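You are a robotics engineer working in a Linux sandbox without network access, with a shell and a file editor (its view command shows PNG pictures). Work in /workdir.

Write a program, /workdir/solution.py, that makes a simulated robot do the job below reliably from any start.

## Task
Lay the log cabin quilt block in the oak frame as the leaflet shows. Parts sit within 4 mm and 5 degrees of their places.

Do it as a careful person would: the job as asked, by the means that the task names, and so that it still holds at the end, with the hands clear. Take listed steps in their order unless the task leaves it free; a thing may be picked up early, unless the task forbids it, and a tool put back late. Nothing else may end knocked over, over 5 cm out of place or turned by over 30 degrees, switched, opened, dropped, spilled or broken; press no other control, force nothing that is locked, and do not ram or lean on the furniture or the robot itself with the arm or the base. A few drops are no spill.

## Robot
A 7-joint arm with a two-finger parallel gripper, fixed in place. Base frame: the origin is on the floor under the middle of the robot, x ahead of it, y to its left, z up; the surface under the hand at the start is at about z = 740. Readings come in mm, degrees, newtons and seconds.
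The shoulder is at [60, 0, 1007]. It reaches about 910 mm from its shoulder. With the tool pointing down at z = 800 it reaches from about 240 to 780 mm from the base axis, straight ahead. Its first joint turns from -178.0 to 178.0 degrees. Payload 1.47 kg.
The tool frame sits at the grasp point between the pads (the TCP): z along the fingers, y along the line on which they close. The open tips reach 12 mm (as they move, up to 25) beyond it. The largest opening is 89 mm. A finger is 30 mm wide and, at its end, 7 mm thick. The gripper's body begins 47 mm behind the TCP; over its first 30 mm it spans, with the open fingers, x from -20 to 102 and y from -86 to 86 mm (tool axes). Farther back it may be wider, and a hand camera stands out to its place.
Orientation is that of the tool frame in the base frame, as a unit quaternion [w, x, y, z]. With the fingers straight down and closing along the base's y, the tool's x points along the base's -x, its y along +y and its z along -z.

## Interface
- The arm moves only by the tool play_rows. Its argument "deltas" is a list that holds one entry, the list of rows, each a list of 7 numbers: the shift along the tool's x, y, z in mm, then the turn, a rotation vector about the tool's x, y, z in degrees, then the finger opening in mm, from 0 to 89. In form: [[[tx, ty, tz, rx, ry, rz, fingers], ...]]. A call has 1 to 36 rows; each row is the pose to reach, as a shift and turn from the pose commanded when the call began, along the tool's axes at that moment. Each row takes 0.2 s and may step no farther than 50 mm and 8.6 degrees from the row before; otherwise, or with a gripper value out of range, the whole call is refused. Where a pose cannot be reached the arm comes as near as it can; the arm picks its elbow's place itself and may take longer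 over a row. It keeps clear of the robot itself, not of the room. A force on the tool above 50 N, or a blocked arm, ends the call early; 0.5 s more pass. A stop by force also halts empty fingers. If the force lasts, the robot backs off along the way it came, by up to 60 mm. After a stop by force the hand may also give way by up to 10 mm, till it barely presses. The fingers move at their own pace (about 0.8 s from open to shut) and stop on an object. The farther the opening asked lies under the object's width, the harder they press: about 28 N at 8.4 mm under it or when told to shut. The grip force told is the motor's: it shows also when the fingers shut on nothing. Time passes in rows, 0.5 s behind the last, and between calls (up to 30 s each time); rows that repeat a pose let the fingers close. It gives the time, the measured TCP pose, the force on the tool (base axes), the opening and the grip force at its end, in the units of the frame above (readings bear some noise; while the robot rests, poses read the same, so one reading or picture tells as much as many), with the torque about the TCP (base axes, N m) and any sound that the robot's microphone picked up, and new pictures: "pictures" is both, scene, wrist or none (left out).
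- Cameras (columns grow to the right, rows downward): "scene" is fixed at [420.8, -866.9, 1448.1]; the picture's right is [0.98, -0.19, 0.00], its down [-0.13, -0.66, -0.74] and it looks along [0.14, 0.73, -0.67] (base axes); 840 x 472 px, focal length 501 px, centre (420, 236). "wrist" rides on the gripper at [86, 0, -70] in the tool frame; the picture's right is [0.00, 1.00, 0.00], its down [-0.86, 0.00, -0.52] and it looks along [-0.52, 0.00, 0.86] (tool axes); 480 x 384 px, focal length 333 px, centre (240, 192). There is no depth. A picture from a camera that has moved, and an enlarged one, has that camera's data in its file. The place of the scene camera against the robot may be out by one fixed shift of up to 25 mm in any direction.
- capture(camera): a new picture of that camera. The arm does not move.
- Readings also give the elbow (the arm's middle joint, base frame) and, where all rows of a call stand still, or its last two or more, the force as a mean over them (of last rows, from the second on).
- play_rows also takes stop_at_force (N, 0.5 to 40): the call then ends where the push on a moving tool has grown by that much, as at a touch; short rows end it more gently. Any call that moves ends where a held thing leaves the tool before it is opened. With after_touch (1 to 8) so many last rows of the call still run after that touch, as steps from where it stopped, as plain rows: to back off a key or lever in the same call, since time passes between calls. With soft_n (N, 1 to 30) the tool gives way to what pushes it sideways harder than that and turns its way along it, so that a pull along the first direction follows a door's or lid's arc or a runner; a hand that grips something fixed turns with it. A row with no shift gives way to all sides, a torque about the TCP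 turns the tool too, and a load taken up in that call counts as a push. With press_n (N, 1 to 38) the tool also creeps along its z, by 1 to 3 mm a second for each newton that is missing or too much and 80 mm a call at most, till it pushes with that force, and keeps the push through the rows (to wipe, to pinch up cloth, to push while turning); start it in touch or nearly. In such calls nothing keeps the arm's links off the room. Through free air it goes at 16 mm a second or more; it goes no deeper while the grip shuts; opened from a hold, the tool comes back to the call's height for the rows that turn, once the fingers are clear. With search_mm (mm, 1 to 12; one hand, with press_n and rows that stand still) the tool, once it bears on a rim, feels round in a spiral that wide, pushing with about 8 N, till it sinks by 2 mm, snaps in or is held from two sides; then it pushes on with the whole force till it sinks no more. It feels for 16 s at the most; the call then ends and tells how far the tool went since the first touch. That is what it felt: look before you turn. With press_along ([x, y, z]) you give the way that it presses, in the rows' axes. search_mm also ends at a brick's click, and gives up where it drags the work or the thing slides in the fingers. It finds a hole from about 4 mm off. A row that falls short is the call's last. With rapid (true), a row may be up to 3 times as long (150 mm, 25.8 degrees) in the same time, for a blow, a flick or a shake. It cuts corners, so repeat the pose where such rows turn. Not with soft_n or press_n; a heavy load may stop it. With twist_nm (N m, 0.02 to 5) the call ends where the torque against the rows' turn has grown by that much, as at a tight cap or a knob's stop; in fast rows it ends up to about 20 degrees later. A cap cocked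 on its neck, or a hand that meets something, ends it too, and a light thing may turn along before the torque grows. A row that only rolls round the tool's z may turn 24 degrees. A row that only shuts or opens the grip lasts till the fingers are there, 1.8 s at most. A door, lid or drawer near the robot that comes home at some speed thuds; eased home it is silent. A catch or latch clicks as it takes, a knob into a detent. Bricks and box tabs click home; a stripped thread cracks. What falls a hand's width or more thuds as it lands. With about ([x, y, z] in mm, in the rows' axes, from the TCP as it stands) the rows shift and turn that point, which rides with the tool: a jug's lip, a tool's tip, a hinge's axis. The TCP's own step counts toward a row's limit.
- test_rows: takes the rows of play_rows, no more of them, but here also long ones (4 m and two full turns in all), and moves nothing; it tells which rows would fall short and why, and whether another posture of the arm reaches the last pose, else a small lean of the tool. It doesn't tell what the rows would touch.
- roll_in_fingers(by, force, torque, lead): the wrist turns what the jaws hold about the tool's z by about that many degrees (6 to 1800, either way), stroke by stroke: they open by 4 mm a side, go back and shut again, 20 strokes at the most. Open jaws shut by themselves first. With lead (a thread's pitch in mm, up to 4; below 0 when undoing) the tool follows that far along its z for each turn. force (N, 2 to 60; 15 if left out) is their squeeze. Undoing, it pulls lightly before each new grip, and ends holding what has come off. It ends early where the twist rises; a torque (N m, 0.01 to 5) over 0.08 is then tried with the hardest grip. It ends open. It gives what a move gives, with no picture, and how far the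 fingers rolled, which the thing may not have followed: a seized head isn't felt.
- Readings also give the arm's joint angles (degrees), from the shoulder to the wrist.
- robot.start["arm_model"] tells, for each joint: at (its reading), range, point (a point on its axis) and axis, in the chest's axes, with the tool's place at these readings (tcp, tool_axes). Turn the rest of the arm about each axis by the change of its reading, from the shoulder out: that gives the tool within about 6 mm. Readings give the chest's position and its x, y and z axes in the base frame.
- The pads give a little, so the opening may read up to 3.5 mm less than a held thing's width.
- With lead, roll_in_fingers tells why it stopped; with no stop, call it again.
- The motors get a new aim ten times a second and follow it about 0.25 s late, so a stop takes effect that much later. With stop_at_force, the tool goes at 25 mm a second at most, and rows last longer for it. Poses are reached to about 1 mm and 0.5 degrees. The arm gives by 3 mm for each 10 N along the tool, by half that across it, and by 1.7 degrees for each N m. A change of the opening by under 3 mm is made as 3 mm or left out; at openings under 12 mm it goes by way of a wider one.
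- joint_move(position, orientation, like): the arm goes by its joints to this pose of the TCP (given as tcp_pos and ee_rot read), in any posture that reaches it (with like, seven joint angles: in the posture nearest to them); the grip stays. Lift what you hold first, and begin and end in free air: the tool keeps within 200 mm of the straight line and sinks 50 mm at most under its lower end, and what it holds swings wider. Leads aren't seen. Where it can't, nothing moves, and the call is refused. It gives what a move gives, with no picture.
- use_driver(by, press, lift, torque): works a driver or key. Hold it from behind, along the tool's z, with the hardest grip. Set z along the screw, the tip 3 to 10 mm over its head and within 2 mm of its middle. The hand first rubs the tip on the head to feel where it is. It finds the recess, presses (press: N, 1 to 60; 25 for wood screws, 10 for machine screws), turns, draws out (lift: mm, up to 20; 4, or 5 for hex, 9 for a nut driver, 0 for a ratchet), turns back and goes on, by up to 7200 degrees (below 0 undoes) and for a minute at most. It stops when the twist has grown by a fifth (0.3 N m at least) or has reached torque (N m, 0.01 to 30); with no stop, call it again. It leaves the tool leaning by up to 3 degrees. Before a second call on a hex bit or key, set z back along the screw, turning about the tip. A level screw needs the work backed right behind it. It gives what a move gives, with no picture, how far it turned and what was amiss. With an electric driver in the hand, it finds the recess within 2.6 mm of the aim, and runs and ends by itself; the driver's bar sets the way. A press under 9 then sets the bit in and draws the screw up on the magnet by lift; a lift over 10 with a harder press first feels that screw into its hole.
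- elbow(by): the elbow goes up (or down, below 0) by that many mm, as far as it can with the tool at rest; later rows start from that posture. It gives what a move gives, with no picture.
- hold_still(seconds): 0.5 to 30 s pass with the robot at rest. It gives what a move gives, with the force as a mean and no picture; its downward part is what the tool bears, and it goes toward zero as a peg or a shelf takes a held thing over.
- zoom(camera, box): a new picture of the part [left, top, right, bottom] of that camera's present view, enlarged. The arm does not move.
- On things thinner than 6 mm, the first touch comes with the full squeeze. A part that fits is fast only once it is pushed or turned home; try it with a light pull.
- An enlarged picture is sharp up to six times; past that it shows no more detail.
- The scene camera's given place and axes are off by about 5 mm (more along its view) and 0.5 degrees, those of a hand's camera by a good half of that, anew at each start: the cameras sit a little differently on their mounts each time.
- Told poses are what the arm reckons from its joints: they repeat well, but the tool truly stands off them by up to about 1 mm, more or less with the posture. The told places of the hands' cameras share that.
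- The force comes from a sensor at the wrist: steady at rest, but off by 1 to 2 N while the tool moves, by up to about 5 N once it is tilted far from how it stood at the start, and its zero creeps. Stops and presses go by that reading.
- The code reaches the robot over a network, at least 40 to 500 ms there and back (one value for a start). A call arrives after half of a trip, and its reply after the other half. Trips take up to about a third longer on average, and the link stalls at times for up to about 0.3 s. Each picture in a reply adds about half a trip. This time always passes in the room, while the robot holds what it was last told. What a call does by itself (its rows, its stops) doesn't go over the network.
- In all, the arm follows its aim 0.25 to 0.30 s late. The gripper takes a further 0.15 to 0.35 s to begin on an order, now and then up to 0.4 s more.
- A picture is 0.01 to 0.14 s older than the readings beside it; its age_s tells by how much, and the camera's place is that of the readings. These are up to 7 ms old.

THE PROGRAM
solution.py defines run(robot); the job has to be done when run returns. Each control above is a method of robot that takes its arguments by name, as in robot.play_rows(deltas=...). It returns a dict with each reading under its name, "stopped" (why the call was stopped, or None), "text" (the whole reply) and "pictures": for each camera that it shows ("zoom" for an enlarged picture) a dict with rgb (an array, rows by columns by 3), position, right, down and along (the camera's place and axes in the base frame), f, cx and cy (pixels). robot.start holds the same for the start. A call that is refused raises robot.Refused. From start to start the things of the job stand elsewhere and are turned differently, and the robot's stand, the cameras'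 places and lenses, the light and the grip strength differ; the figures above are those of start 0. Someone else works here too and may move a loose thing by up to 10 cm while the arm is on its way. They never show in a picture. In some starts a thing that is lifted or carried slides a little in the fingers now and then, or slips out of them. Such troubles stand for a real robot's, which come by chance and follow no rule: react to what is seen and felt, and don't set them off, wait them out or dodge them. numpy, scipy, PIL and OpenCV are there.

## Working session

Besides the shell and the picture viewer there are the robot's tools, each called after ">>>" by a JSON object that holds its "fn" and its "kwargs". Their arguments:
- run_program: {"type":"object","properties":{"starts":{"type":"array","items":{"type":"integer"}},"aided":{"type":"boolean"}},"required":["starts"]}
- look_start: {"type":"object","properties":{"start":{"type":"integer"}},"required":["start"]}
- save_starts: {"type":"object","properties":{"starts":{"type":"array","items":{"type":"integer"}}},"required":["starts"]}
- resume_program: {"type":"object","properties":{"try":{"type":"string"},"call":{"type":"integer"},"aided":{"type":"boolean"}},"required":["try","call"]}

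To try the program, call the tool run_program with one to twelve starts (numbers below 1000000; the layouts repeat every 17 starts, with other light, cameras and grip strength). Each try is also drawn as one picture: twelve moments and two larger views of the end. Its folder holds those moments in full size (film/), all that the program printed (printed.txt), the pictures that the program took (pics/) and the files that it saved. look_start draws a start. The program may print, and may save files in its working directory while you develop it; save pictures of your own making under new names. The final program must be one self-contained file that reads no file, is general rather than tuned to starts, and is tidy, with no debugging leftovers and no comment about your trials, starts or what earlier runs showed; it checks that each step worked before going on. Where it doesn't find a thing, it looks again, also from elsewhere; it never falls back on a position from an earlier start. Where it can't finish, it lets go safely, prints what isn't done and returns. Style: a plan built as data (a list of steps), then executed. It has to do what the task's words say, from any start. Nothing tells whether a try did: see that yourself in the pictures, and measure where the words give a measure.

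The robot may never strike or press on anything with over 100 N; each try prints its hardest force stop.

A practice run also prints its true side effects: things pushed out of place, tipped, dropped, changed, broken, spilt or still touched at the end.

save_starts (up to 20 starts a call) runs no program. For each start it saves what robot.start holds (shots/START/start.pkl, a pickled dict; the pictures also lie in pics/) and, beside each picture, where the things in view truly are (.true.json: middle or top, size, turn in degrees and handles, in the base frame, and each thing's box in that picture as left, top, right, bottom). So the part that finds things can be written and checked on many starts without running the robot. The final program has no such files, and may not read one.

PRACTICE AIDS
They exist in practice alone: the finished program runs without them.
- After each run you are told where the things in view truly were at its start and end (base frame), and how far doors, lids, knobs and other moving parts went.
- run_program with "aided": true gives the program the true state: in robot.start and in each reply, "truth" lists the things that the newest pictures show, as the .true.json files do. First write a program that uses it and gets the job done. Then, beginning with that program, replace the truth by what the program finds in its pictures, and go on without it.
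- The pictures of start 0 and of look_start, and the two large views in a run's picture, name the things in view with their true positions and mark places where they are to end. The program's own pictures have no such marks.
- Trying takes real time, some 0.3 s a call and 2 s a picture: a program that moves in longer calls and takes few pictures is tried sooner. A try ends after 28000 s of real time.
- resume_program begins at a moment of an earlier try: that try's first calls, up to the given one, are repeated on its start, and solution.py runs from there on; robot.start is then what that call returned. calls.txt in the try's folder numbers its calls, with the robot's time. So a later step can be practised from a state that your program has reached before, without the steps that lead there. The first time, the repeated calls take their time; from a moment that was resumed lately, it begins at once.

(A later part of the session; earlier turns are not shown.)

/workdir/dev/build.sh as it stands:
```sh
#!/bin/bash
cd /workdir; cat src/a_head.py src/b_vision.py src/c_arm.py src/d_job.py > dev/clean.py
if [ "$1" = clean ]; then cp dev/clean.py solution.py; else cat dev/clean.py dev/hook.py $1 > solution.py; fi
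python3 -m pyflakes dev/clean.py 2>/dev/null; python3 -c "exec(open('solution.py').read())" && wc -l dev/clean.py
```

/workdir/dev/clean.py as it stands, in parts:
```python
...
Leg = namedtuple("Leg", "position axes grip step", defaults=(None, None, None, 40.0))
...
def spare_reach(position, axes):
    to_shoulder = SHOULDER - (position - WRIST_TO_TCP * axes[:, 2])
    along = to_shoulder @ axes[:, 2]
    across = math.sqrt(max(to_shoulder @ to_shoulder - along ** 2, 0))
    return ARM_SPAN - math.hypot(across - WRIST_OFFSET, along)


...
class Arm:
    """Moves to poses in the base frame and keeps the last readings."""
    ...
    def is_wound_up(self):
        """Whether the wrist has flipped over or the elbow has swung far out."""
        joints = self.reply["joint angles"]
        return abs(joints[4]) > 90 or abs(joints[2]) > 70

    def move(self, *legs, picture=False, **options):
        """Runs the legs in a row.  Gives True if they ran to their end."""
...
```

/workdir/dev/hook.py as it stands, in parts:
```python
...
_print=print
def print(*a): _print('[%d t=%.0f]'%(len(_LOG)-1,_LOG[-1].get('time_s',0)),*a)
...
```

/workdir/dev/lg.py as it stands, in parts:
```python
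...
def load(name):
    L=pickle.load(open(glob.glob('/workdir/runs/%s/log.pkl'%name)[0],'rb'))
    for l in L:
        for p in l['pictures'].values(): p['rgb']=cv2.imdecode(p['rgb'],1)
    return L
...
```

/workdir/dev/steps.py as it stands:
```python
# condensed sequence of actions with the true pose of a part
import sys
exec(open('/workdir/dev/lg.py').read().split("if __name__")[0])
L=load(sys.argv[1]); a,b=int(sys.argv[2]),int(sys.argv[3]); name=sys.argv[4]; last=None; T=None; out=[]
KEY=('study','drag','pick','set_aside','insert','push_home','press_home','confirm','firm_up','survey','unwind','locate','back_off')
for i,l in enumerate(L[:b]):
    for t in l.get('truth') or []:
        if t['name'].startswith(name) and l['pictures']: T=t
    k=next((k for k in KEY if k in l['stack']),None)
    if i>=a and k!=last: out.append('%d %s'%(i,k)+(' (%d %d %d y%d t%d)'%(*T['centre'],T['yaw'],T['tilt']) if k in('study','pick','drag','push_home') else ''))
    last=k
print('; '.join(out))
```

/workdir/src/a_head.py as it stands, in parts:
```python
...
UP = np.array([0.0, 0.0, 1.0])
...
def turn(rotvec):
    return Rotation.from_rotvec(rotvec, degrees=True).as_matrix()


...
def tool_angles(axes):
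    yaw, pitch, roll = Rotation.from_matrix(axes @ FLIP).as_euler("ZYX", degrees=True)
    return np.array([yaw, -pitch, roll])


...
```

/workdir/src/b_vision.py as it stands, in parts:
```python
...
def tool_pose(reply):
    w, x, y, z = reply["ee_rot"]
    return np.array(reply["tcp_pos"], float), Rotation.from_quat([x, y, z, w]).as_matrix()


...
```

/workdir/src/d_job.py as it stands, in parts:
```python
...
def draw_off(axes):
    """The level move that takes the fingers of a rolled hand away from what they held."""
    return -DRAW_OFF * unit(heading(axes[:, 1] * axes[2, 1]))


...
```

>>> {"fn": "run_program", "kwargs": {"starts": [2,4,9,11,13,15], "aided": true}}

```text
start 2: the program ran to its end; ended at 81 s after 53 calls; force stops 0; side effects: none; picture: runs/015_start2/film.png
truly, at the start (base frame, mm): red square middle [537.0, -501.0, 748.0], turned 6.0 degrees; short yellow strip middle [452.0, 230.0, 748.0], turned -9.0 degrees; long yellow strip middle [626.0, -438.0, 748.0], turned -21.0 degrees; short teal strip middle [419.0, -25.0, 748.0], turned 11.0 degrees; long teal strip middle [686.0, -301.0, 748.0], turned 5.0 degrees; short white strip middle [717.0, 249.0, 748.0], turned 1.0 degrees; long white strip middle [749.0, 147.0, 748.0], turned -8.0 degrees; short green strip middle [505.0, 310.0, 748.0], turned 11.0 degrees; long green strip middle [751.0, -350.0, 748.0], turned 0.0 degrees; short pink strip middle [498.0, -346.0, 748.0], turned 4.0 degrees; long pink strip middle [791.0, -434.0, 748.0], turned -17.0 degrees; short blue strip middle [507.0, 169.0, 748.0], turned -8.0 degrees; long blue strip middle [715.0, 201.0, 748.0], turned -7.0 degrees; short orange strip middle [523.0, -273.0, 748.0], turned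 -18.0 degrees; long orange strip middle [690.0, 72.0, 748.0], turned 11.0 degrees
truly, at the end (base frame, mm): red square middle [537.0, -501.0, 748.0], turned 6.0 degrees; short yellow strip middle [452.0, 230.0, 748.0], turned -9.0 degrees; long yellow strip middle [626.0, -438.0, 748.0], turned -21.0 degrees; short teal strip middle [419.0, -25.0, 748.0], turned 11.0 degrees; short white strip middle [717.0, 249.0, 748.0], turned 1.0 degrees; long white strip middle [749.0, 147.0, 748.0], turned -8.0 degrees; short green strip middle [505.0, 310.0, 748.0], turned 11.0 degrees; long green strip middle [751.0, -350.0, 748.0], turned 0.0 degrees; short blue strip middle [507.0, 169.0, 748.0], turned -8.0 degrees; long blue strip middle [715.0, 201.0, 748.0], turned -7.0 degrees; short orange strip middle [523.0, -273.0, 748.0], turned -18.0 degrees; long orange strip middle [675.0, -75.0, 765.0], turned -70.0 degrees; oak frame middle [648.0, -100.0, 750.0], turned -90.0 degrees; leaflet middle [938.0, -119.0, 873.0], turned -91.0 degrees
[18 t=54] long orange strip: it slipped out of the fingers; trying again
[20 t=56] long orange strip: the arm did not get there (out of reach); trying again
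[22 t=58] long orange strip: the arm did not get there (out of reach); trying again
[24 t=59] long orange strip: the arm did not get there (out of reach); trying again
[26 t=61] long orange strip: the arm did not get there (out of reach); trying again
[28 t=63] long orange strip: the arm did not get there (out of reach); trying again
[30 t=65] long orange strip: the arm did not get there (out of reach); trying again
[32 t=66] long orange strip: the arm did not get there (out of reach); trying again
[34 t=68] long orange strip: the arm did not get there (out of reach); trying again
[36 t=70] long orange strip: the arm did not get there (out of reach); trying again
[38 t=72] long orange strip: the arm did not get there (out of reach); trying again
[40 t=73] long orange strip: the arm did not get there (out of reach); trying again
[42 t=75] long orange strip: the arm did not get there (out of reach); trying again
[44 t=77] long orange strip: the arm did not get there (out of reach); trying again
[46 t=78] long orange strip: the arm did not get there (out of reach); trying again
[48 t=80] long orange strip: the arm did not get there (out of reach); trying again
[48 t=80] Stopped: the long orange strip could not be laid. Not done: lay the long orange strip; lay the short orange strip; lay the long blue strip; lay the short blue strip; lay the long pink strip; lay the short pink strip; lay the long green strip; lay the short green strip; lay the long white strip; lay the short white strip; lay the long teal strip; lay the short teal strip; lay the long yellow strip; lay the short yellow strip; lay the red square; check the block

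start 4: the program ran to its end; ended at 1127 s after 505 calls; force stops 0; side effects: none; picture: runs/015_start4/film.png
truly, at the start (base frame, mm): red square middle [455.0, -366.0, 748.0], turned -14.0 degrees; short yellow strip middle [423.0, 213.0, 748.0], turned 25.0 degrees; long yellow strip middle [590.0, -437.0, 748.0], turned 5.0 degrees; short teal strip middle [449.0, 49.0, 748.0], turned 14.0 degrees; long teal strip middle [762.0, -262.0, 748.0], turned 4.0 degrees; short white strip middle [808.0, 294.0, 748.0], turned 5.0 degrees; long white strip middle [732.0, 154.0, 748.0], turned -2.0 degrees; short green strip middle [596.0, 310.0, 748.0], turned -19.0 degrees; long green strip middle [728.0, -358.0, 748.0], turned -5.0 degrees; short pink strip middle [574.0, -360.0, 748.0], turned 13.0 degrees; long pink strip middle [736.0, -441.0, 748.0], turned 28.0 degrees; short blue strip middle [472.0, 137.0, 748.0], turned -5.0 degrees; long blue strip middle [662.0, 213.0, 748.0], turned -13.0 degrees; short orange strip middle [518.0, -282.0, 748.0], turned -22.0 degrees; long orange strip middle [709.0, 110.0, 748.0], turned -4.0 degrees
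truly, at the end (base frame, mm): red square middle [455.0, -366.0, 748.0], turned -14.0 degrees; short yellow strip middle [423.0, 213.0, 748.0], turned 25.0 degrees; long yellow strip middle [590.0, -437.0, 748.0], turned 5.0 degrees; short teal strip middle [449.0, 48.0, 748.0], turned 11.0 degrees; long teal strip middle [762.0, -262.0, 748.0], turned 4.0 degrees; short white strip middle [808.0, 294.0, 748.0], turned 5.0 degrees; long white strip middle [732.0, 154.0, 748.0], turned -2.0 degrees; short green strip middle [596.0, 310.0, 748.0], turned -19.0 degrees; long green strip middle [728.0, -358.0, 748.0], turned -5.0 degrees; short pink strip middle [463.0, -242.0, 750.0], turned -32.0 degrees; long pink strip middle [692.0, -100.0, 760.0], turned 90.0 degrees; short blue strip middle [631.0, -19.0, 760.0], turned 0.0 degrees; long blue strip middle [550.0, -90.0, 760.0], turned -90.0 degrees; short orange strip middle [622.0, -180.0, 760.0], turned 0.0 degrees; long orange strip middle [711.0, -99.0, 760.0], turned -90.0 degrees; oak frame middle [649.0, -99.0, 750.0], turned -90.0 degrees
[18 t=53] long orange strip: it slipped out of the fingers; trying again
[61 t=146] short orange strip: it slipped out of the fingers; trying again
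[93 t=219] long blue strip: it slipped out of the fingers; trying again
[136 t=311] short blue strip: it slipped out of the fingers; trying again
[190 t=423] long pink strip: it slipped out of the fingers; trying again
[242 t=554] short pink strip: it slipped out of the fingers; trying again
[480 t=1126] Stopped: the short pink strip could not be laid. Not done: lay the short pink strip; lay the long green strip; lay the short green strip; lay the long white strip; lay the short white strip; lay the long teal strip; lay the short teal strip; lay the long yellow strip; lay the short yellow strip; lay the red square; check the block

start 9: the program ran to its end; ended at 1623 s after 708 calls; force stops 0; side effects: none; picture: runs/015_start9/film.png
truly, at the start (base frame, mm): red square middle [481.0, -471.0, 748.0], turned 9.0 degrees; short yellow strip middle [517.0, 221.0, 748.0], turned -20.0 degrees; long yellow strip middle [571.0, -404.0, 748.0], turned 1.0 degrees; short teal strip middle [454.0, 49.0, 748.0], turned -11.0 degrees; long teal strip middle [740.0, -275.0, 748.0], turned 0.0 degrees; short white strip middle [776.0, 293.0, 748.0], turned -26.0 degrees; long white strip middle [721.0, 155.0, 748.0], turned 0.0 degrees; short green strip middle [639.0, 328.0, 748.0], turned -33.0 degrees; long green strip middle [767.0, -345.0, 748.0], turned 20.0 degrees; short pink strip middle [550.0, -354.0, 748.0], turned -5.0 degrees; long pink strip middle [748.0, -453.0, 748.0], turned 28.0 degrees; short blue strip middle [508.0, 151.0, 748.0], turned -11.0 degrees; long blue strip middle [681.0, 200.0, 748.0], turned 6.0 degrees; short orange strip middle [577.0, -290.0, 748.0], turned 3.0 degrees; long orange strip middle [696.0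, 82.0, 748.0], turned 25.0 degrees
truly, at the end (base frame, mm): red square middle [481.0, -471.0, 748.0], turned 9.0 degrees; short yellow strip middle [517.0, 221.0, 748.0], turned -20.0 degrees; long yellow strip middle [571.0, -404.0, 748.0], turned 1.0 degrees; short teal strip middle [454.0, 49.0, 748.0], turned -11.0 degrees; long teal strip middle [740.0, -275.0, 748.0], turned 0.0 degrees; short white strip middle [457.0, -104.0, 750.0], turned -16.0 degrees; long white strip middle [671.0, -100.0, 760.0], turned 90.0 degrees; long green strip middle [570.0, -91.0, 760.0], turned 90.0 degrees; short pink strip middle [621.0, -161.0, 760.0], turned 0.0 degrees; long pink strip middle [691.0, -101.0, 760.0], turned 90.0 degrees; short blue strip middle [630.0, -20.0, 760.0], turned 0.0 degrees; long blue strip middle [550.0, -91.0, 760.0], turned -90.0 degrees; short orange strip middle [621.0, -181.0, 760.0], turned 0.0 degrees; long orange strip middle [711.0, -100.0, 760.0], turned -90.0 degrees; oak frame middle [648.0, -100.0, 750.0], turned -90.0 degrees
[18 t=55] long orange strip: it slipped out of the fingers; trying again
[100 t=238] short orange strip: it slipped out of the fingers; trying again
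[143 t=334] long blue strip: it slipped out of the fingers; trying again
[175 t=411] short blue strip: it slipped out of the fingers; trying again
[206 t=490] long pink strip: it slipped out of the fingers; trying again
[281 t=653] long green strip: it slipped out of the fingers; trying again
[333 t=796] short green strip: it slipped out of the fingers; trying again
[407 t=970] long white strip: it slipped out of the fingers; trying again
[462 t=1093] short white strip: it slipped out of the fingers; trying again
[673 t=1622] Stopped: the short white strip could not be laid. Not done: lay the short white strip; lay the long teal strip; lay the short teal strip; lay the long yellow strip; lay the short yellow strip; lay the red square; check the block

start 11: the program ran to its end; ended at 2356 s after 1039 calls; force stops 0; side effects: none; picture: runs/015_start11/film.png
truly, at the start (base frame, mm): red square middle [664.0, -377.0, 748.0], turned -16.0 degrees; short yellow strip middle [531.0, 213.0, 748.0], turned -21.0 degrees; long yellow strip middle [571.0, -411.0, 748.0], turned -16.0 degrees; short teal strip middle [489.0, 96.0, 748.0], turned 23.0 degrees; long teal strip middle [759.0, -299.0, 748.0], turned -2.0 degrees; short white strip middle [846.0, 232.0, 748.0], turned 9.0 degrees; long white strip middle [684.0, 167.0, 748.0], turned -8.0 degrees; short green strip middle [517.0, 294.0, 748.0], turned 30.0 degrees; long green strip middle [805.0, -354.0, 748.0], turned -1.0 degrees; short pink strip middle [554.0, -324.0, 748.0], turned 14.0 degrees; long pink strip middle [792.0, -428.0, 748.0], turned 14.0 degrees; short blue strip middle [499.0, 156.0, 748.0], turned 11.0 degrees; long blue strip middle [680.0, 225.0, 748.0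], turned -5.0 degrees; short orange strip middle [600.0, -258.0, 748.0], turned 1.0 degrees; long orange strip middle [716.0, 89.0, 748.0], turned 12.0 degrees; oak frame middle [648.0, -100.0, 750.0], turned -90.0 degrees
truly, at the end (base frame, mm): red square middle [620.0, -90.0, 760.0], turned 1.0 degrees; short yellow strip middle [622.0, -121.0, 760.0], turned 0.0 degrees; long yellow strip middle [652.0, -100.0, 760.0], turned -90.0 degrees; short teal strip middle [630.0, -59.0, 760.0], turned 0.0 degrees; long teal strip middle [590.0, -90.0, 760.0], turned -90.0 degrees; short white strip middle [621.0, -140.0, 760.0], turned 0.0 degrees; long white strip middle [671.0, -100.0, 760.0], turned -90.0 degrees; short green strip middle [630.0, -39.0, 760.0], turned 0.0 degrees; long green strip middle [570.0, -90.0, 760.0], turned 90.0 degrees; short pink strip middle [622.0, -160.0, 760.0], turned 0.0 degrees; long pink strip middle [691.0, -100.0, 760.0], turned -90.0 degrees; short blue strip middle [631.0, -19.0, 760.0], turned 0.0 degrees; long blue strip middle [550.0, -90.0, 760.0], turned -90.0 degrees; short orange strip middle [622.0, -180.0, 760.0], turned 0.0 degrees; long orange strip middle [711.0, -99.0, 760.0], turned -90.0 degrees; oak frame middle [648.0, -99.0, 750.0], turned -90.0 degrees
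[18 t=55] long orange strip: it slipped out of the fingers; trying again
[61 t=148] short orange strip: it slipped out of the fingers; trying again
[107 t=247] long blue strip: it slipped out of the fingers; trying again
[127 t=302] short blue strip: it slipped out of the fingers; trying again
[184 t=425] long pink strip: it slipped out of the fingers; trying again
[227 t=524] short pink strip: it slipped out of the fingers; trying again
[386 t=914] long green strip: it slipped out of the fingers; trying again
[394 t=939] long green strip: the arm did not get there (out of reach); trying again
[401 t=959] long green strip: the arm did not get there (out of reach); trying again
[408 t=979] long green strip: the arm did not get there (out of reach); trying again
[415 t=999] long green strip: the arm did not get there (out of reach); trying again
[460 t=1103] short green strip: it slipped out of the fingers; trying again
[480 t=1159] long white strip: it slipped out of the fingers; trying again
[523 t=1257] short white strip: it slipped out of the fingers; trying again
[577 t=1374] long teal strip: it slipped out of the fingers; trying again
[620 t=1470] short teal strip: it slipped out of the fingers; trying again
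[837 t=2008] long yellow strip: it slipped out of the fingers; trying again
[870 t=2089] long yellow strip: it is not where it was; trying again
[914 t=2186] short yellow strip: it slipped out of the fingers; trying again
[957 t=2290] red square: it slipped out of the fingers; trying again
[985 t=2356] The block is laid.

start 13: the program ran to its end; ended at 1809 s after 821 calls; force stops 0; side effects: none; picture: runs/015_start13/film.png
truly, at the start (base frame, mm): red square middle [456.0, -447.0, 748.0], turned -14.0 degrees; short yellow strip middle [529.0, 263.0, 748.0], turned 37.0 degrees; long yellow strip middle [468.0, -292.0, 748.0], turned -28.0 degrees; short teal strip middle [486.0, 91.0, 748.0], turned -28.0 degrees; long teal strip middle [761.0, -291.0, 748.0], turned 13.0 degrees; short white strip middle [849.0, 235.0, 748.0], turned -27.0 degrees; long white strip middle [738.0, 151.0, 748.0], turned 1.0 degrees; short green strip middle [607.0, 326.0, 748.0], turned -17.0 degrees; long green strip middle [740.0, -348.0, 748.0], turned -3.0 degrees; short pink strip middle [496.0, -354.0, 748.0], turned -3.0 degrees; long pink strip middle [775.0, -416.0, 748.0], turned -17.0 degrees; short blue strip middle [569.0, 159.0, 748.0], turned 1.0 degrees; long blue strip middle [657.0, 220.0, 748.0], turned -16.0 degrees; short orange strip middle [606.0, -271.0, 748.0], turned 24.0 degrees; long orange strip middle [704.0, 94.0, 748.0], turned -12.0 degrees
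truly, at the end (base frame, mm): red square middle [622.0, -92.0, 760.0], turned -90.0 degrees; short yellow strip middle [622.0, -122.0, 760.0], turned 0.0 degrees; long yellow strip middle [652.0, -102.0, 760.0], turned -90.0 degrees; short teal strip middle [632.0, -60.0, 760.0], turned 0.0 degrees; long teal strip middle [590.0, -92.0, 760.0], turned -90.0 degrees; short white strip middle [621.0, -142.0, 760.0], turned 0.0 degrees; long white strip middle [672.0, -102.0, 760.0], turned -90.0 degrees; short green strip middle [631.0, -40.0, 760.0], turned 0.0 degrees; long green strip middle [570.0, -92.0, 760.0], turned 90.0 degrees; short pink strip middle [622.0, -162.0, 760.0], turned 0.0 degrees; long pink strip middle [692.0, -101.0, 760.0], turned -90.0 degrees; short blue strip middle [631.0, -20.0, 760.0], turned 0.0 degrees; long blue strip middle [550.0, -91.0, 760.0], turned -90.0 degrees; short orange strip middle [621.0, -181.0, 760.0], turned 0.0 degrees; long orange strip middle [711.0, -101.0, 760.0], turned -90.0 degrees; oak frame middle [648.0, -101.0, 750.0], turned -90.0 degrees
[18 t=48] long orange strip: it slipped out of the fingers; trying again
[41 t=104] long orange strip: it slipped out of the fingers; trying again
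[74 t=177] short orange strip: it slipped out of the fingers; trying again
[117 t=279] long blue strip: it slipped out of the fingers; trying again
[160 t=378] short blue strip: it slipped out of the fingers; trying again
[186 t=444] short blue strip: it slipped out of the fingers; trying again
[229 t=544] long pink strip: it slipped out of the fingers; trying again
[241 t=572] long pink strip: it slipped out of the fingers; trying again
[284 t=672] short pink strip: it slipped out of the fingers; trying again
[330 t=774] long green strip: it slipped out of the fingers; trying again
[344 t=810] long green strip: it slipped out of the fingers; trying again
[397 t=935] short green strip: it slipped out of the fingers; trying again
[429 t=1016] long white strip: it slipped out of the fingers; trying again
[473 t=1109] short white strip: it slipped out of the fingers; trying again
[527 t=1231] long teal strip: it slipped out of the fingers; trying again
[549 t=1278] long teal strip: it slipped out of the fingers; trying again
[581 t=1357] short teal strip: it slipped out of the fingers; trying again
[613 t=1434] long yellow strip: it slipped out of the fingers; trying again
[659 t=1541] short yellow strip: it slipped out of the fingers; trying again
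[691 t=1624] red square: it slipped out of the fingers; trying again
[703 t=1652] red square: it slipped out of the fingers; trying again
[715 t=1682] red square: it slipped out of the fingers; trying again
[727 t=1718] red square: the fingers did not close on it as planned; trying again
[767 t=1809] The block is laid.

start 15: the program ran to its end; ended at 669 s after 258 calls; force stops 0; side effects: none; picture: runs/015_start15/film.png
truly, at the start (base frame, mm): red square middle [508.0, -480.0, 748.0], turned -11.0 degrees; short yellow strip middle [455.0, 209.0, 748.0], turned -16.0 degrees; long yellow strip middle [544.0, -406.0, 748.0], turned -35.0 degrees; short teal strip middle [433.0, 0.0, 748.0], turned -5.0 degrees; long teal strip middle [733.0, -289.0, 748.0], turned 1.0 degrees; short white strip middle [832.0, 254.0, 748.0], turned -19.0 degrees; long white strip middle [755.0, 149.0, 748.0], turned -2.0 degrees; short green strip middle [545.0, 271.0, 748.0], turned -16.0 degrees; long green strip middle [803.0, -372.0, 748.0], turned -26.0 degrees; short pink strip middle [566.0, -340.0, 748.0], turned 2.0 degrees; long pink strip middle [761.0, -451.0, 748.0], turned 1.0 degrees; short blue strip middle [577.0, 149.0, 748.0], turned -3.0 degrees; long blue strip middle [668.0, 204.0, 748.0], turned 10.0 degrees; short orange strip middle [580.0, -296.0, 748.0], turned -3.0 degrees; long orange strip middle [704.0, 85.0, 748.0], turned -12.0 degrees; oak frame middle [648.0, -100.0, 750.0], turned -90.0 degrees
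truly, at the end (base frame, mm): red square middle [508.0, -480.0, 748.0], turned -11.0 degrees; short yellow strip middle [455.0, 209.0, 748.0], turned -16.0 degrees; long yellow strip middle [544.0, -406.0, 748.0], turned -35.0 degrees; short teal strip middle [433.0, 0.0, 748.0], turned -5.0 degrees; long teal strip middle [733.0, -289.0, 748.0], turned 1.0 degrees; short white strip middle [832.0, 254.0, 748.0], turned -19.0 degrees; long white strip middle [755.0, 149.0, 748.0], turned -2.0 degrees; short green strip middle [545.0, 271.0, 748.0], turned -16.0 degrees; long green strip middle [803.0, -372.0, 748.0], turned -26.0 degrees; short pink strip middle [566.0, -340.0, 748.0], turned 2.0 degrees; long pink strip middle [761.0, -451.0, 748.0], turned 1.0 degrees; short blue strip middle [577.0, 149.0, 748.0], turned -3.0 degrees; long blue strip middle [668.0, 204.0, 748.0], turned 10.0 degrees; short orange strip middle [580.0, -296.0, 748.0], turned -3.0 degrees; long orange strip middle [455.0, -148.0, 748.0], turned -89.0 degrees; oak frame middle [648.0, -100.0, 750.0], turned -90.0 degrees
[22 t=74] long orange strip: it slipped out of the fingers; trying again
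[45 t=132] long orange strip: it slipped out of the fingers; trying again
[146 t=397] long orange strip: the fingers did not close on it as planned; trying again
[211 t=567] long orange strip: it slipped out of the fingers; trying again
[237 t=628] long orange strip: it slipped out of the fingers; trying again
[253 t=668] Stopped: the long orange strip could not be laid. Not done: lay the long orange strip; lay the short orange strip; lay the long blue strip; lay the short blue strip; lay the long pink strip; lay the short pink strip; lay the long green strip; lay the short green strip; lay the long white strip; lay the short white strip; lay the long teal strip; lay the short teal strip; lay the long yellow strip; lay the short yellow strip; lay the red square; check the block
```

```bash
cd /workdir; python3 dev/lg.py 015_start2 16 24 "long orange"; python3 - <<'E'
exec(open('/workdir/dev/lg.py').read().split("if __name__")[0])
L=load('015_start2')
for i in (17,18,19,20): print(i,L[i]['joint angles'],L[i]['text'][:260].replace('\n',' | '))
print(L[20]['call'][1]['deltas'][0][-1],len(L[20]['call'][1]['deltas'][0]))
L=load('015_start11')
for i in (393,394,400,401): print(i,L[i]['stack'],L[i]['tcp_pos'],tool_angles(tool_pose(L[i])[1]).round(),L[i]['joint angles'],L[i]['text'][:200].replace('\n',' | '))
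E
echo; python3 dev/steps.py 015_start4 240 330 "short pink"; python3 dev/lg.py 015_start4 266 282 "short pink"; echo;  python3 dev/steps.py 015_start15 10 258 "long orange"
```

```text
16 pick/go 3 P 711.0 76.9 768.8 11.1 -0.1 0.0 F -0.1 -0.1 0.1 w 19.5  689.0 73.0 748.0 11.0 0
17 pick/go 4  710.5 76.9 811.9 11.1 -0.1 0.0 F 0.1 0.2 -0.4 w 19.5 
18 travel/go 15  701.1 -91.5 827.4 -74.4 -2.9 -12.4 F -0.5 -0.1 -0.2 w 0.0 test drop: the held thing left the tool
19 back_off/go 1  701.4 -91.4 828.3 -74.4 -2.9 -12.4 F -0.2 0.2 0.1 w 0.0 
20 travel/go 12 P 702.6 -91.0 829.7 -73.7 -2.5 -12.4 F -0.3 0.6 0.3 w 88.4  675.0 -75.0 765.0 -70.0 3
21 back_off/go 1  702.7 -91.3 829.5 -73.6 -2.5 -12.4 F -0.3 0.2 0.0 w 88.8 
22 travel/go 12 P 703.4 -90.7 831.5 -72.6 -2.6 -12.4 F -0.2 0.2 -0.4 w 88.8  675.0 -75.0 765.0 -70.0 3
23 back_off/go 1  703.4 -90.8 831.4 -72.6 -2.6 -12.4 F -0.5 0.2 0.0 w 88.8 
17 [7.0, 46.0, -0.3, 75.7, 0.3, 58.4, -4.4] time_s: 45.3 | tcp_pos: [710.5, 76.9, 811.9] | ee_rot: [0.0, 0.995, 0.097, -0.001] | contact_force: [0.1, 0.2, -0.4] | torque: [-0.03, -0.01, -0.01] | grip_width: 19.5 | finger_force: 27.3 | joint angles: [7.0, 46.0, -0.3, 75.7, 0.3, 58.4, -4.4] | elbow: [305.9, 30.0, 1173.1]
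18 [-7.4, 87.3, -3.7, -3.9, 1.3, 109.0, 66.4] time_s: 53.8 | tcp_pos: [701.1, -91.5, 827.4] | ee_rot: [0.071, 0.793, -0.599, -0.085] | contact_force: [-0.5, -0.1, -0.2] | torque: [0.02, -0.06, 0.0] | grip_width: 0.0 | finger_force: 22.4 | joint angles: [-7.4, 87.3, -3.7, -3.9, 1.3, 109.0, 66.4] | elbow: [352.0, -41.9, 96
19 [-7.4, 87.0, -3.7, -3.6, 1.3, 109.0, 66.4] time_s: 54.6 | tcp_pos: [701.4, -91.4, 828.3] | ee_rot: [0.071, 0.793, -0.599, -0.085] | contact_force: [-0.2, 0.2, 0.1] | mean force: [-0.32, 0.07, 0.02] | torque: [-0.02, -0.04, 0.01] | grip_width: 0.0 | finger_force: 22.4 | joint angles: [-7.4, 87.0, -3.7, -3.6, 1.3, 109.0
20 [-7.2, 86.8, -3.9, -3.3, 1.1, 108.8, 65.7] time_s: 56.0 | tcp_pos: [702.6, -91.0, 829.7] | ee_rot: [0.073, 0.797, -0.594, -0.082] | contact_force: [-0.3, 0.6, 0.3] | torque: [-0.09, -0.06, 0.02] | grip_width: 88.4 | finger_force: 0.1 | joint angles: [-7.2, 86.8, -3.9, -3.3, 1.1, 108.8, 65.7] | elbow: [353.0, -40.8, 97
[-30.245258808544655, 29.41563675429571, -72.1720639839092, 20.986145442911397, 27.41811748454261, -65.46637677152171, 89.0] 12
393 ['lay', 'attempt', 'pick', 'travel', 'go'] [648.4, -62.2, 840.4] [59.  3. 26.] [5.9, 59.9, -36.1, 52.8, 37.8, 101.0, -83.2] time_s: 937.4 | tcp_pos: [648.4, -62.2, 840.4] | ee_rot: [-0.208, 0.844, 0.486, -0.091] | contact_force: [1.5, 0.1, 0.0] | torque: [-0.01, 0.2, 0.05] | grip_width: 69.9 | finger_force: 0.0 | joint angles: [5.9, 59.
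394 ['lay', 'attempt', 'pick', 'travel', 'go'] [654.3, -54.6, 837.7] [77.  3. 28.] [-2.5, 75.1, -31.4, 20.2, 33.4, 115.4, -89.5] time_s: 938.6 | tcp_pos: [654.3, -54.6, 837.7] | ee_rot: [-0.204, 0.758, 0.605, -0.131] | contact_force: [1.2, -0.5, -0.1] | torque: [0.07, 0.15, -0.02] | grip_width: 69.9 | finger_force: 0.0 | joint angles: [-2.5,
400 ['lay', 'attempt', 'locate', 'study', 'look', 'travel', 'go'] [589.2, -126.2, 886.4] [-105.   -0.    4.] [49.6, 48.3, -79.4, 107.0, 53.2, 68.0, 57.4] time_s: 955.9 | tcp_pos: [589.2, -126.2, 886.4] | ee_rot: [0.021, -0.611, 0.791, -0.023] | contact_force: [1.1, -0.2, -0.1] | torque: [0.02, 0.16, -0.01] | grip_width: 88.8 | finger_force: 0.0 | joint angles: [49.6
401 ['lay', 'attempt', 'pick', 'travel', 'go'] [652.2, -60.0, 837.7] [-101.   -3.  -28.] [4.6, 73.8, -52.5, 29.7, 48.9, 114.9, 81.2] time_s: 958.7 | tcp_pos: [652.2, -60.0, 837.7] | ee_rot: [-0.13, -0.625, 0.743, 0.201] | contact_force: [1.1, 0.0, -0.3] | torque: [0.0, 0.16, 0.0] | grip_width: 69.9 | finger_force: 0.1 | joint angles: [4.6, 73.8,

242 insert; 243 back_off; 244 locate; 245 study (598 -241 750 y16 t90); 249 pick (598 -241 750 y16 t90); 254 set_aside; 259 locate; 260 study (498 -261 750 y-31 t90); 264 pick (498 -261 750 y-31 t90); 269 set_aside; 274 locate; 275 study (464 -242 750 y-32 t90); 279 pick (464 -242 750 y-32 t90); 284 set_aside; 289 unwind; 292 locate; 293 study (463 -242 750 y-32 t90); 297 pick (463 -242 750 y-32 t90); 302 set_aside; 307 locate; 308 study (464 -242 750 y-32 t90); 312 pick (464 -242 750 y-32 t90); 317 set_aside; 322 locate; 323 study (464 -241 750 y-32 t90); 327 pick (464 -241 750 y-32 t90)
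266 pick/feel 7  496.4 -261.3 777.6 -30.3 -0.3 0.1 F -1.1 0.5 0.3 w 30.0 
267 pick/go 2  496.4 -261.3 777.7 -30.3 -0.1 0.1 F -1.0 0.5 0.5 w 16.0 
268 pick/go 4  496.9 -260.9 819.2 -30.2 -0.0 0.1 F -1.0 0.5 0.0 w 16.0 
269 travel/go 8  446.7 -266.8 812.4 -32.2 -0.2 50.9 F 0.8 1.0 -1.0 w 16.0 
270 set_aside/feel 7  446.6 -266.5 778.1 -31.7 -0.1 50.8 F 1.2 0.9 -0.9 w 16.0 
271 set_aside/feel 11  446.9 -267.4 769.3 -31.7 -0.1 50.8 F 1.0 0.8 0.0 w 16.0 TOUCH
272 tip_over/go 2  446.8 -267.1 771.4 -31.7 -0.1 50.8 F 0.8 1.0 -0.7 w 21.8 
273 tip_over/go 13  434.2 -286.3 817.2 -31.8 -0.1 50.8 F 1.2 0.9 -0.6 w 21.8 
274 travel/go 9 P 451.1 -244.5 906.8 -32.1 20.3 0.3 F -1.1 1.1 0.9 w 88.9  464.0 -242.0 750.0 -32.0 90
275 travel/go 3 P 427.4 -222.6 885.5 -31.4 31.9 0.1 F -1.0 0.4 0.6 w 88.9  464.0 -242.0 750.0 -32.0 90
276 travel/go 16 P 469.8 -207.0 886.6 64.1 -0.6 -3.8 F -1.1 0.7 0.8 w 88.9  464.0 -242.0 750.0 -32.0 90
277 travel/go 15 P 491.6 -261.9 888.0 -31.2 -0.1 0.1 F -1.3 0.6 0.2 w 88.9  464.0 -242.0 750.0 -32.0 90
278 travel/go 15 P 433.3 -266.3 886.3 -126.3 -0.4 4.2 F -0.8 0.5 0.5 w 88.9  464.0 -242.0 750.0 -32.0 90
279 travel/go 15 P 462.7 -242.0 840.2 -31.3 -0.1 -0.0 F -0.8 0.3 0.4 w 69.4  464.0 -242.0 750.0 -32.0 90
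280 pick/go 4  462.2 -242.0 802.5 -31.9 0.2 0.1 F -1.0 0.4 0.5 w 29.6 
281 pick/feel 7  462.5 -241.3 777.6 -31.3 0.1 0.0 F -0.8 0.4 0.2 w 29.6 

12 locate; 13 study (704 85 748 y-12 t0); 17 pick (704 85 748 y-12 t0); 22 insert; 23 back_off; 24 locate; 25 study (681 -81 764 y-78 t3); 29 pick (681 -81 764 y-78 t3); 34 set_aside; 39 locate; 40 pick (625 79 748 y8 t0); 45 insert; 46 back_off; 47 locate; 48 study (647 66 750 y-10 t90); 52 pick (647 66 750 y-10 t90); 57 set_aside; 62 unwind; 65 locate; 66 study (476 -145 750 y-90 t90); 70 pick (476 -145 750 y-90 t90); 75 set_aside; 80 unwind; 83 locate; 84 study (473 -145 750 y-90 t90); 88 pick (473 -145 750 y-90 t90); 93 set_aside; 98 unwind; 101 locate; 102 study (472 -146 750 y-90 t90); 106 pick (472 -146 750 y-90 t90); 111 set_aside; 116 unwind; 119 locate; 120 study (472 -147 750 y-90 t90); 124 pick (472 -147 750 y-90 t90); 129 set_aside; 134 unwind; 137 locate; 138 study (473 -145 750 y-90 t90); 142 pick (473 -145 750 y-90 t90); 147 back_off; 148 locate; 149 study (424 -115 750 y-91 t90); 153 pick (424 -115 750 y-91 t90); 158 set_aside; 163 unwind; 166 locate; 167 study (473 -146 750 y-90 t90); 171 pick (473 -146 750 y-90 t90); 176 set_aside; 181 unwind; 184 locate; 185 study (472 -147 750 y-89 t90); 189 pick (472 -147 750 y-89 t90); 194 set_aside; 199 unwind; 202 locate; 203 study (472 -147 750 y-89 t90); 207 pick (472 -147 750 y-89 t90); 212 back_off; 213 locate; 214 study (469 -147 748 y-87 t0); 218 pick (469 -147 748 y-87 t0); 223 set_aside; 228 unwind; 231 locate; 232 pick (463 -147 748 y-90 t0); 237 insert; 238 back_off; 239 locate; 240 study (580 -127 767 y-90 t90); 244 pick (580 -127 767 y-90 t90); 249 set_aside; 254 back_off
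```

```bash
cd /workdir; sed -n '268,276p' runs/015_start4/calls.txt | cut -c1-160; grep -c . runs/015_start4/calls.txt; python3 - <<'E'
import re
exec(open('/workdir/dev/lg.py').read().split("if __name__")[0])
L=load('015_start4')
print([(i,L[i]['time_s']) for i in range(268,274)])
E
awk 'NR>285 && NR<305' runs/015_start4/calls.txt | cut -c1-80
```

```text
268 557.0 s play_rows
269 558.3 s play_rows
270 562.1 s play_rows
271 565.7 s play_rows
272 569.4 s play_rows
273 575.2 s play_rows
274 576.6 s play_rows
275 578.6 s play_rows
276 580.1 s play_rows
505
[(268, 619.4), (269, 621.6), (270, 623.6), (271, 625.8), (272, 627.5), (273, 630.7)]
286 604.8 s play_rows
287 608.5 s play_rows
288 613.1 s play_rows
289 614.5 s play_rows
290 616.5 s play_rows
291 618.0 s play_rows
292 619.4 s play_rows
293 621.6 s play_rows
294 623.6 s play_rows
295 625.8 s play_rows
296 627.5 s play_rows
297 630.7 s play_rows
298 633.0 s play_rows
299 634.3 s play_rows
300 638.1 s play_rows
301 641.8 s play_rows
302 645.4 s play_rows
303 650.0 s play_rows
304 651.4 s play_rows
```

```bash
cd /workdir; cat > dev/x_tip.py <<'E'

def run(robot):
    a=Arm(robot); a.grip=0; ims=[]
    def rep(tag):
        r=robot.capture(camera='wrist'); a2=[t for t in r.get('truth') or [] if t['name']=='short pink strip']
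        _print(tag,r['tcp_pos'] if 'tcp_pos' in r else a.tcp,a.width,a2); ims.append(np.asarray(r['pictures']['wrist']['rgb'],'u1'))
    rep('touch')
    a.move(Leg(a.tcp+2.5*UP)); rep('lift')
    a.move(Leg(grip=a.width+6)); rep('open')
    d=draw_off(a.axes); p=a.tcp.copy(); _print(d)
    for k in (0.2,0.5,1.0):
        a.move(Leg(p+k*d,step=3)); rep('draw %.1f'%k)
    cv2.imwrite('m.png',np.vstack([np.hstack(ims[:3]),np.hstack(ims[3:])])[...,::-1])
E
dev/build.sh dev/x_tip.py
```

```text
1373 dev/clean.py
```

>>> {"fn": "resume_program", "kwargs": {"try": "015_start4", "call": 295, "aided": true}}

```text
start 4: the program ran to its end; ended at 632 s after 11 calls; force stops 0; side effects: none; picture: runs/016_start4/film.png
truly, at the start (base frame, mm): red square middle [455.0, -366.0, 748.0], turned -14.0 degrees; short yellow strip middle [423.0, 213.0, 748.0], turned 25.0 degrees; long yellow strip middle [590.0, -437.0, 748.0], turned 5.0 degrees; short teal strip middle [449.0, 49.0, 748.0], turned 14.0 degrees; long teal strip middle [762.0, -262.0, 748.0], turned 4.0 degrees; short white strip middle [808.0, 294.0, 748.0], turned 5.0 degrees; long white strip middle [732.0, 154.0, 748.0], turned -2.0 degrees; short green strip middle [596.0, 310.0, 748.0], turned -19.0 degrees; long green strip middle [728.0, -358.0, 748.0], turned -5.0 degrees; short pink strip middle [574.0, -360.0, 748.0], turned 13.0 degrees; long pink strip middle [736.0, -441.0, 748.0], turned 28.0 degrees; short blue strip middle [472.0, 137.0, 748.0], turned -5.0 degrees; long blue strip middle [662.0, 213.0, 748.0], turned -13.0 degrees; short orange strip middle [518.0, -282.0, 748.0], turned -22.0 degrees; long orange strip middle [709.0, 110.0, 748.0], turned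 -4.0 degrees
truly, at the end (base frame, mm): red square middle [455.0, -366.0, 748.0], turned -14.0 degrees; short yellow strip middle [423.0, 213.0, 748.0], turned 25.0 degrees; long yellow strip middle [590.0, -437.0, 748.0], turned 5.0 degrees; short teal strip middle [449.0, 48.0, 748.0], turned 11.0 degrees; long teal strip middle [762.0, -262.0, 748.0], turned 4.0 degrees; short white strip middle [808.0, 294.0, 748.0], turned 5.0 degrees; long white strip middle [732.0, 154.0, 748.0], turned -2.0 degrees; short green strip middle [596.0, 310.0, 748.0], turned -19.0 degrees; long green strip middle [728.0, -358.0, 748.0], turned -5.0 degrees; short pink strip middle [464.0, -242.0, 750.0], turned -32.0 degrees; long pink strip middle [692.0, -100.0, 760.0], turned 90.0 degrees; short blue strip middle [631.0, -19.0, 760.0], turned 0.0 degrees; long blue strip middle [550.0, -90.0, 760.0], turned -90.0 degrees; short orange strip middle [622.0, -180.0, 760.0], turned 0.0 degrees; long orange strip middle [711.0, -99.0, 760.0], turned -90.0 degrees; oak frame middle [649.0, -99.0, 750.0], turned -90.0 degrees
touch [ 446.9 -267.5  769.3] 16.0 [{'name': 'short pink strip', 'centre': [459.0, -250.0, 752.0], 'size': [120.0, 20.0, 16.0], 'yaw': -32.0, 'tilt': 39, 'foot_top_z': [739.0, 764.0]}]
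lift [ 447.1 -267.3  771.9] 16.0 [{'name': 'short pink strip', 'centre': [459.0, -250.0, 754.0], 'size': [120.0, 20.0, 16.0], 'yaw': -32.0, 'tilt': 39, 'foot_top_z': [742.0, 767.0]}]
open [ 447.1 -267.3  772. ] 21.8 [{'name': 'short pink strip', 'centre': [464.0, -242.0, 750.0], 'size': [120.0, 20.0, 16.0], 'yaw': -32.0, 'tilt': 90, 'foot_top_z': [740.0, 760.0]}]
[-11.58098566 -18.70510014  -0.        ]
draw 0.2 [ 443.9 -271.3  771.8] 21.8 [{'name': 'short pink strip', 'centre': [464.0, -242.0, 750.0], 'size': [120.0, 20.0, 16.0], 'yaw': -32.0, 'tilt': 90, 'foot_top_z': [740.0, 760.0]}]
draw 0.5 [ 441.8 -276.3  771.7] 21.8 [{'name': 'short pink strip', 'centre': [464.0, -242.0, 750.0], 'size': [120.0, 20.0, 16.0], 'yaw': -32.0, 'tilt': 90, 'foot_top_z': [740.0, 760.0]}]
draw 1.0 [ 435.  -286.5  772.1] 21.8 [{'name': 'short pink strip', 'centre': [464.0, -242.0, 750.0], 'size': [120.0, 20.0, 16.0], 'yaw': -32.0, 'tilt': 90, 'foot_top_z': [740.0, 760.0]}]
```

```bash
cd /workdir; sed -i "s/    a.move(Leg(a.tcp+2.5\*UP)); rep('lift')/    rep('nolift')/; s/a.width+6/a.width+4/; s/_print(tag,r\['tcp_pos'\] if 'tcp_pos' in r else a.tcp,a.width,a2)/_print(tag,a.tcp,a.width,a.reply['contact_force'],[(t['centre'],t['tilt']) for t in a2])/" dev/x_tip.py; dev/build.sh dev/x_tip.py
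```

```text
1373 dev/clean.py
```

>>> {"fn": "resume_program", "kwargs": {"try": "015_start4", "call": 295, "aided": true}}

```text
start 4: the program ran to its end; ended at 631 s after 10 calls; force stops 0; side effects: none; picture: runs/017_start4/film.png
truly, at the start (base frame, mm): red square middle [455.0, -366.0, 748.0], turned -14.0 degrees; short yellow strip middle [423.0, 213.0, 748.0], turned 25.0 degrees; long yellow strip middle [590.0, -437.0, 748.0], turned 5.0 degrees; short teal strip middle [449.0, 49.0, 748.0], turned 14.0 degrees; long teal strip middle [762.0, -262.0, 748.0], turned 4.0 degrees; short white strip middle [808.0, 294.0, 748.0], turned 5.0 degrees; long white strip middle [732.0, 154.0, 748.0], turned -2.0 degrees; short green strip middle [596.0, 310.0, 748.0], turned -19.0 degrees; long green strip middle [728.0, -358.0, 748.0], turned -5.0 degrees; short pink strip middle [574.0, -360.0, 748.0], turned 13.0 degrees; long pink strip middle [736.0, -441.0, 748.0], turned 28.0 degrees; short blue strip middle [472.0, 137.0, 748.0], turned -5.0 degrees; long blue strip middle [662.0, 213.0, 748.0], turned -13.0 degrees; short orange strip middle [518.0, -282.0, 748.0], turned -22.0 degrees; long orange strip middle [709.0, 110.0, 748.0], turned -4.0 degrees
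truly, at the end (base frame, mm): red square middle [455.0, -366.0, 748.0], turned -14.0 degrees; short yellow strip middle [423.0, 213.0, 748.0], turned 25.0 degrees; long yellow strip middle [590.0, -437.0, 748.0], turned 5.0 degrees; short teal strip middle [449.0, 48.0, 748.0], turned 11.0 degrees; long teal strip middle [762.0, -262.0, 748.0], turned 4.0 degrees; short white strip middle [808.0, 294.0, 748.0], turned 5.0 degrees; long white strip middle [732.0, 154.0, 748.0], turned -2.0 degrees; short green strip middle [596.0, 310.0, 748.0], turned -19.0 degrees; long green strip middle [728.0, -358.0, 748.0], turned -5.0 degrees; short pink strip middle [455.0, -255.0, 748.0], turned -32.0 degrees; long pink strip middle [692.0, -100.0, 760.0], turned 90.0 degrees; short blue strip middle [631.0, -19.0, 760.0], turned 0.0 degrees; long blue strip middle [550.0, -90.0, 760.0], turned -90.0 degrees; short orange strip middle [622.0, -180.0, 760.0], turned 0.0 degrees; long orange strip middle [711.0, -99.0, 760.0], turned -90.0 degrees; oak frame middle [649.0, -99.0, 750.0], turned -90.0 degrees
touch [ 446.9 -267.5  769.3] 16.0 [1.0, 0.8, 0.0] [([459.0, -250.0, 752.0], 39)]
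nolift [ 446.9 -267.5  769.3] 16.0 [1.0, 0.8, 0.0] [([459.0, -250.0, 752.0], 39)]
open [ 446.9 -267.4  769.4] 19.9 [1.1, 1.1, 0.0] [([458.0, -251.0, 752.0], 33)]
[-11.58098566 -18.70510014  -0.        ]
draw 0.2 [ 443.8 -271.2  769.6] 19.9 [1.2, 0.9, 0.1] [([457.0, -253.0, 751.0], 25)]
draw 0.5 [ 440.9 -276.8  769.6] 19.9 [1.3, 0.9, -0.5] [([455.0, -255.0, 748.0], 0)]
draw 1.0 [ 436.2 -285.5  769.2] 19.5 [2.0, 1.9, 1.0] [([455.0, -255.0, 748.0], 0)]
```

```bash
cd /workdir; python3 - <<'E'
exec(open('/workdir/dev/lg.py').read().split("if __name__")[0])
L=load('015_start11')
for i in (393,394,401,408,415):
    l=L[i]; p,R=tool_pose(l); p0,R0=tool_pose(L[i-1]); r=l['call'][1]['deltas'][0][-1]
    print(i,'spare now %.1f'%spare_reach(p,R),'goal %.1f'%spare_reach(p0+R0@r[:3],R0@turn(r[3:6])),l['joint angles'])
import glob
sp=[];
for n in ('013_start0','013_start6','015_start13'):
    for l in load(n): sp.append((spare_reach(*tool_pose(l)),l['joint angles'][3]))
sp=np.array(sorted(sp)); print(sp[:40:4].round(1).tolist())
print([j['range'] for j in pickle.load(open('shots/0/start.pkl','rb'))['arm_model']['joints']] if glob.glob('shots/0/start.pkl') else '')
E
```

```text
393 spare now 24.6 goal 25.5 [5.9, 59.9, -36.1, 52.8, 37.8, 101.0, -83.2]
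394 spare now 0.5 goal -4.8 [-2.5, 75.1, -31.4, 20.2, 33.4, 115.4, -89.5]
401 spare now 2.6 goal -4.9 [4.6, 73.8, -52.5, 29.7, 48.9, 114.9, 81.2]
408 spare now 2.1 goal -4.2 [4.2, 74.7, -53.7, 27.8, 50.1, 115.9, 81.6]
415 spare now 3.5 goal -4.4 [6.0, 73.9, -55.6, 31.2, 51.0, 115.0, 80.2]
[[1.3, 31.0], [3.7, 34.4], [4.4, 36.8], [4.9, 37.5], [5.1, 37.4], [5.4, 37.2], [5.7, 38.0], [6.8, 39.9], [7.2, 39.9], [7.4, 40.1]]Traceback (most recent call last):
  File "<stdin>", line 11, in <module>
KeyError: 'joints'
```

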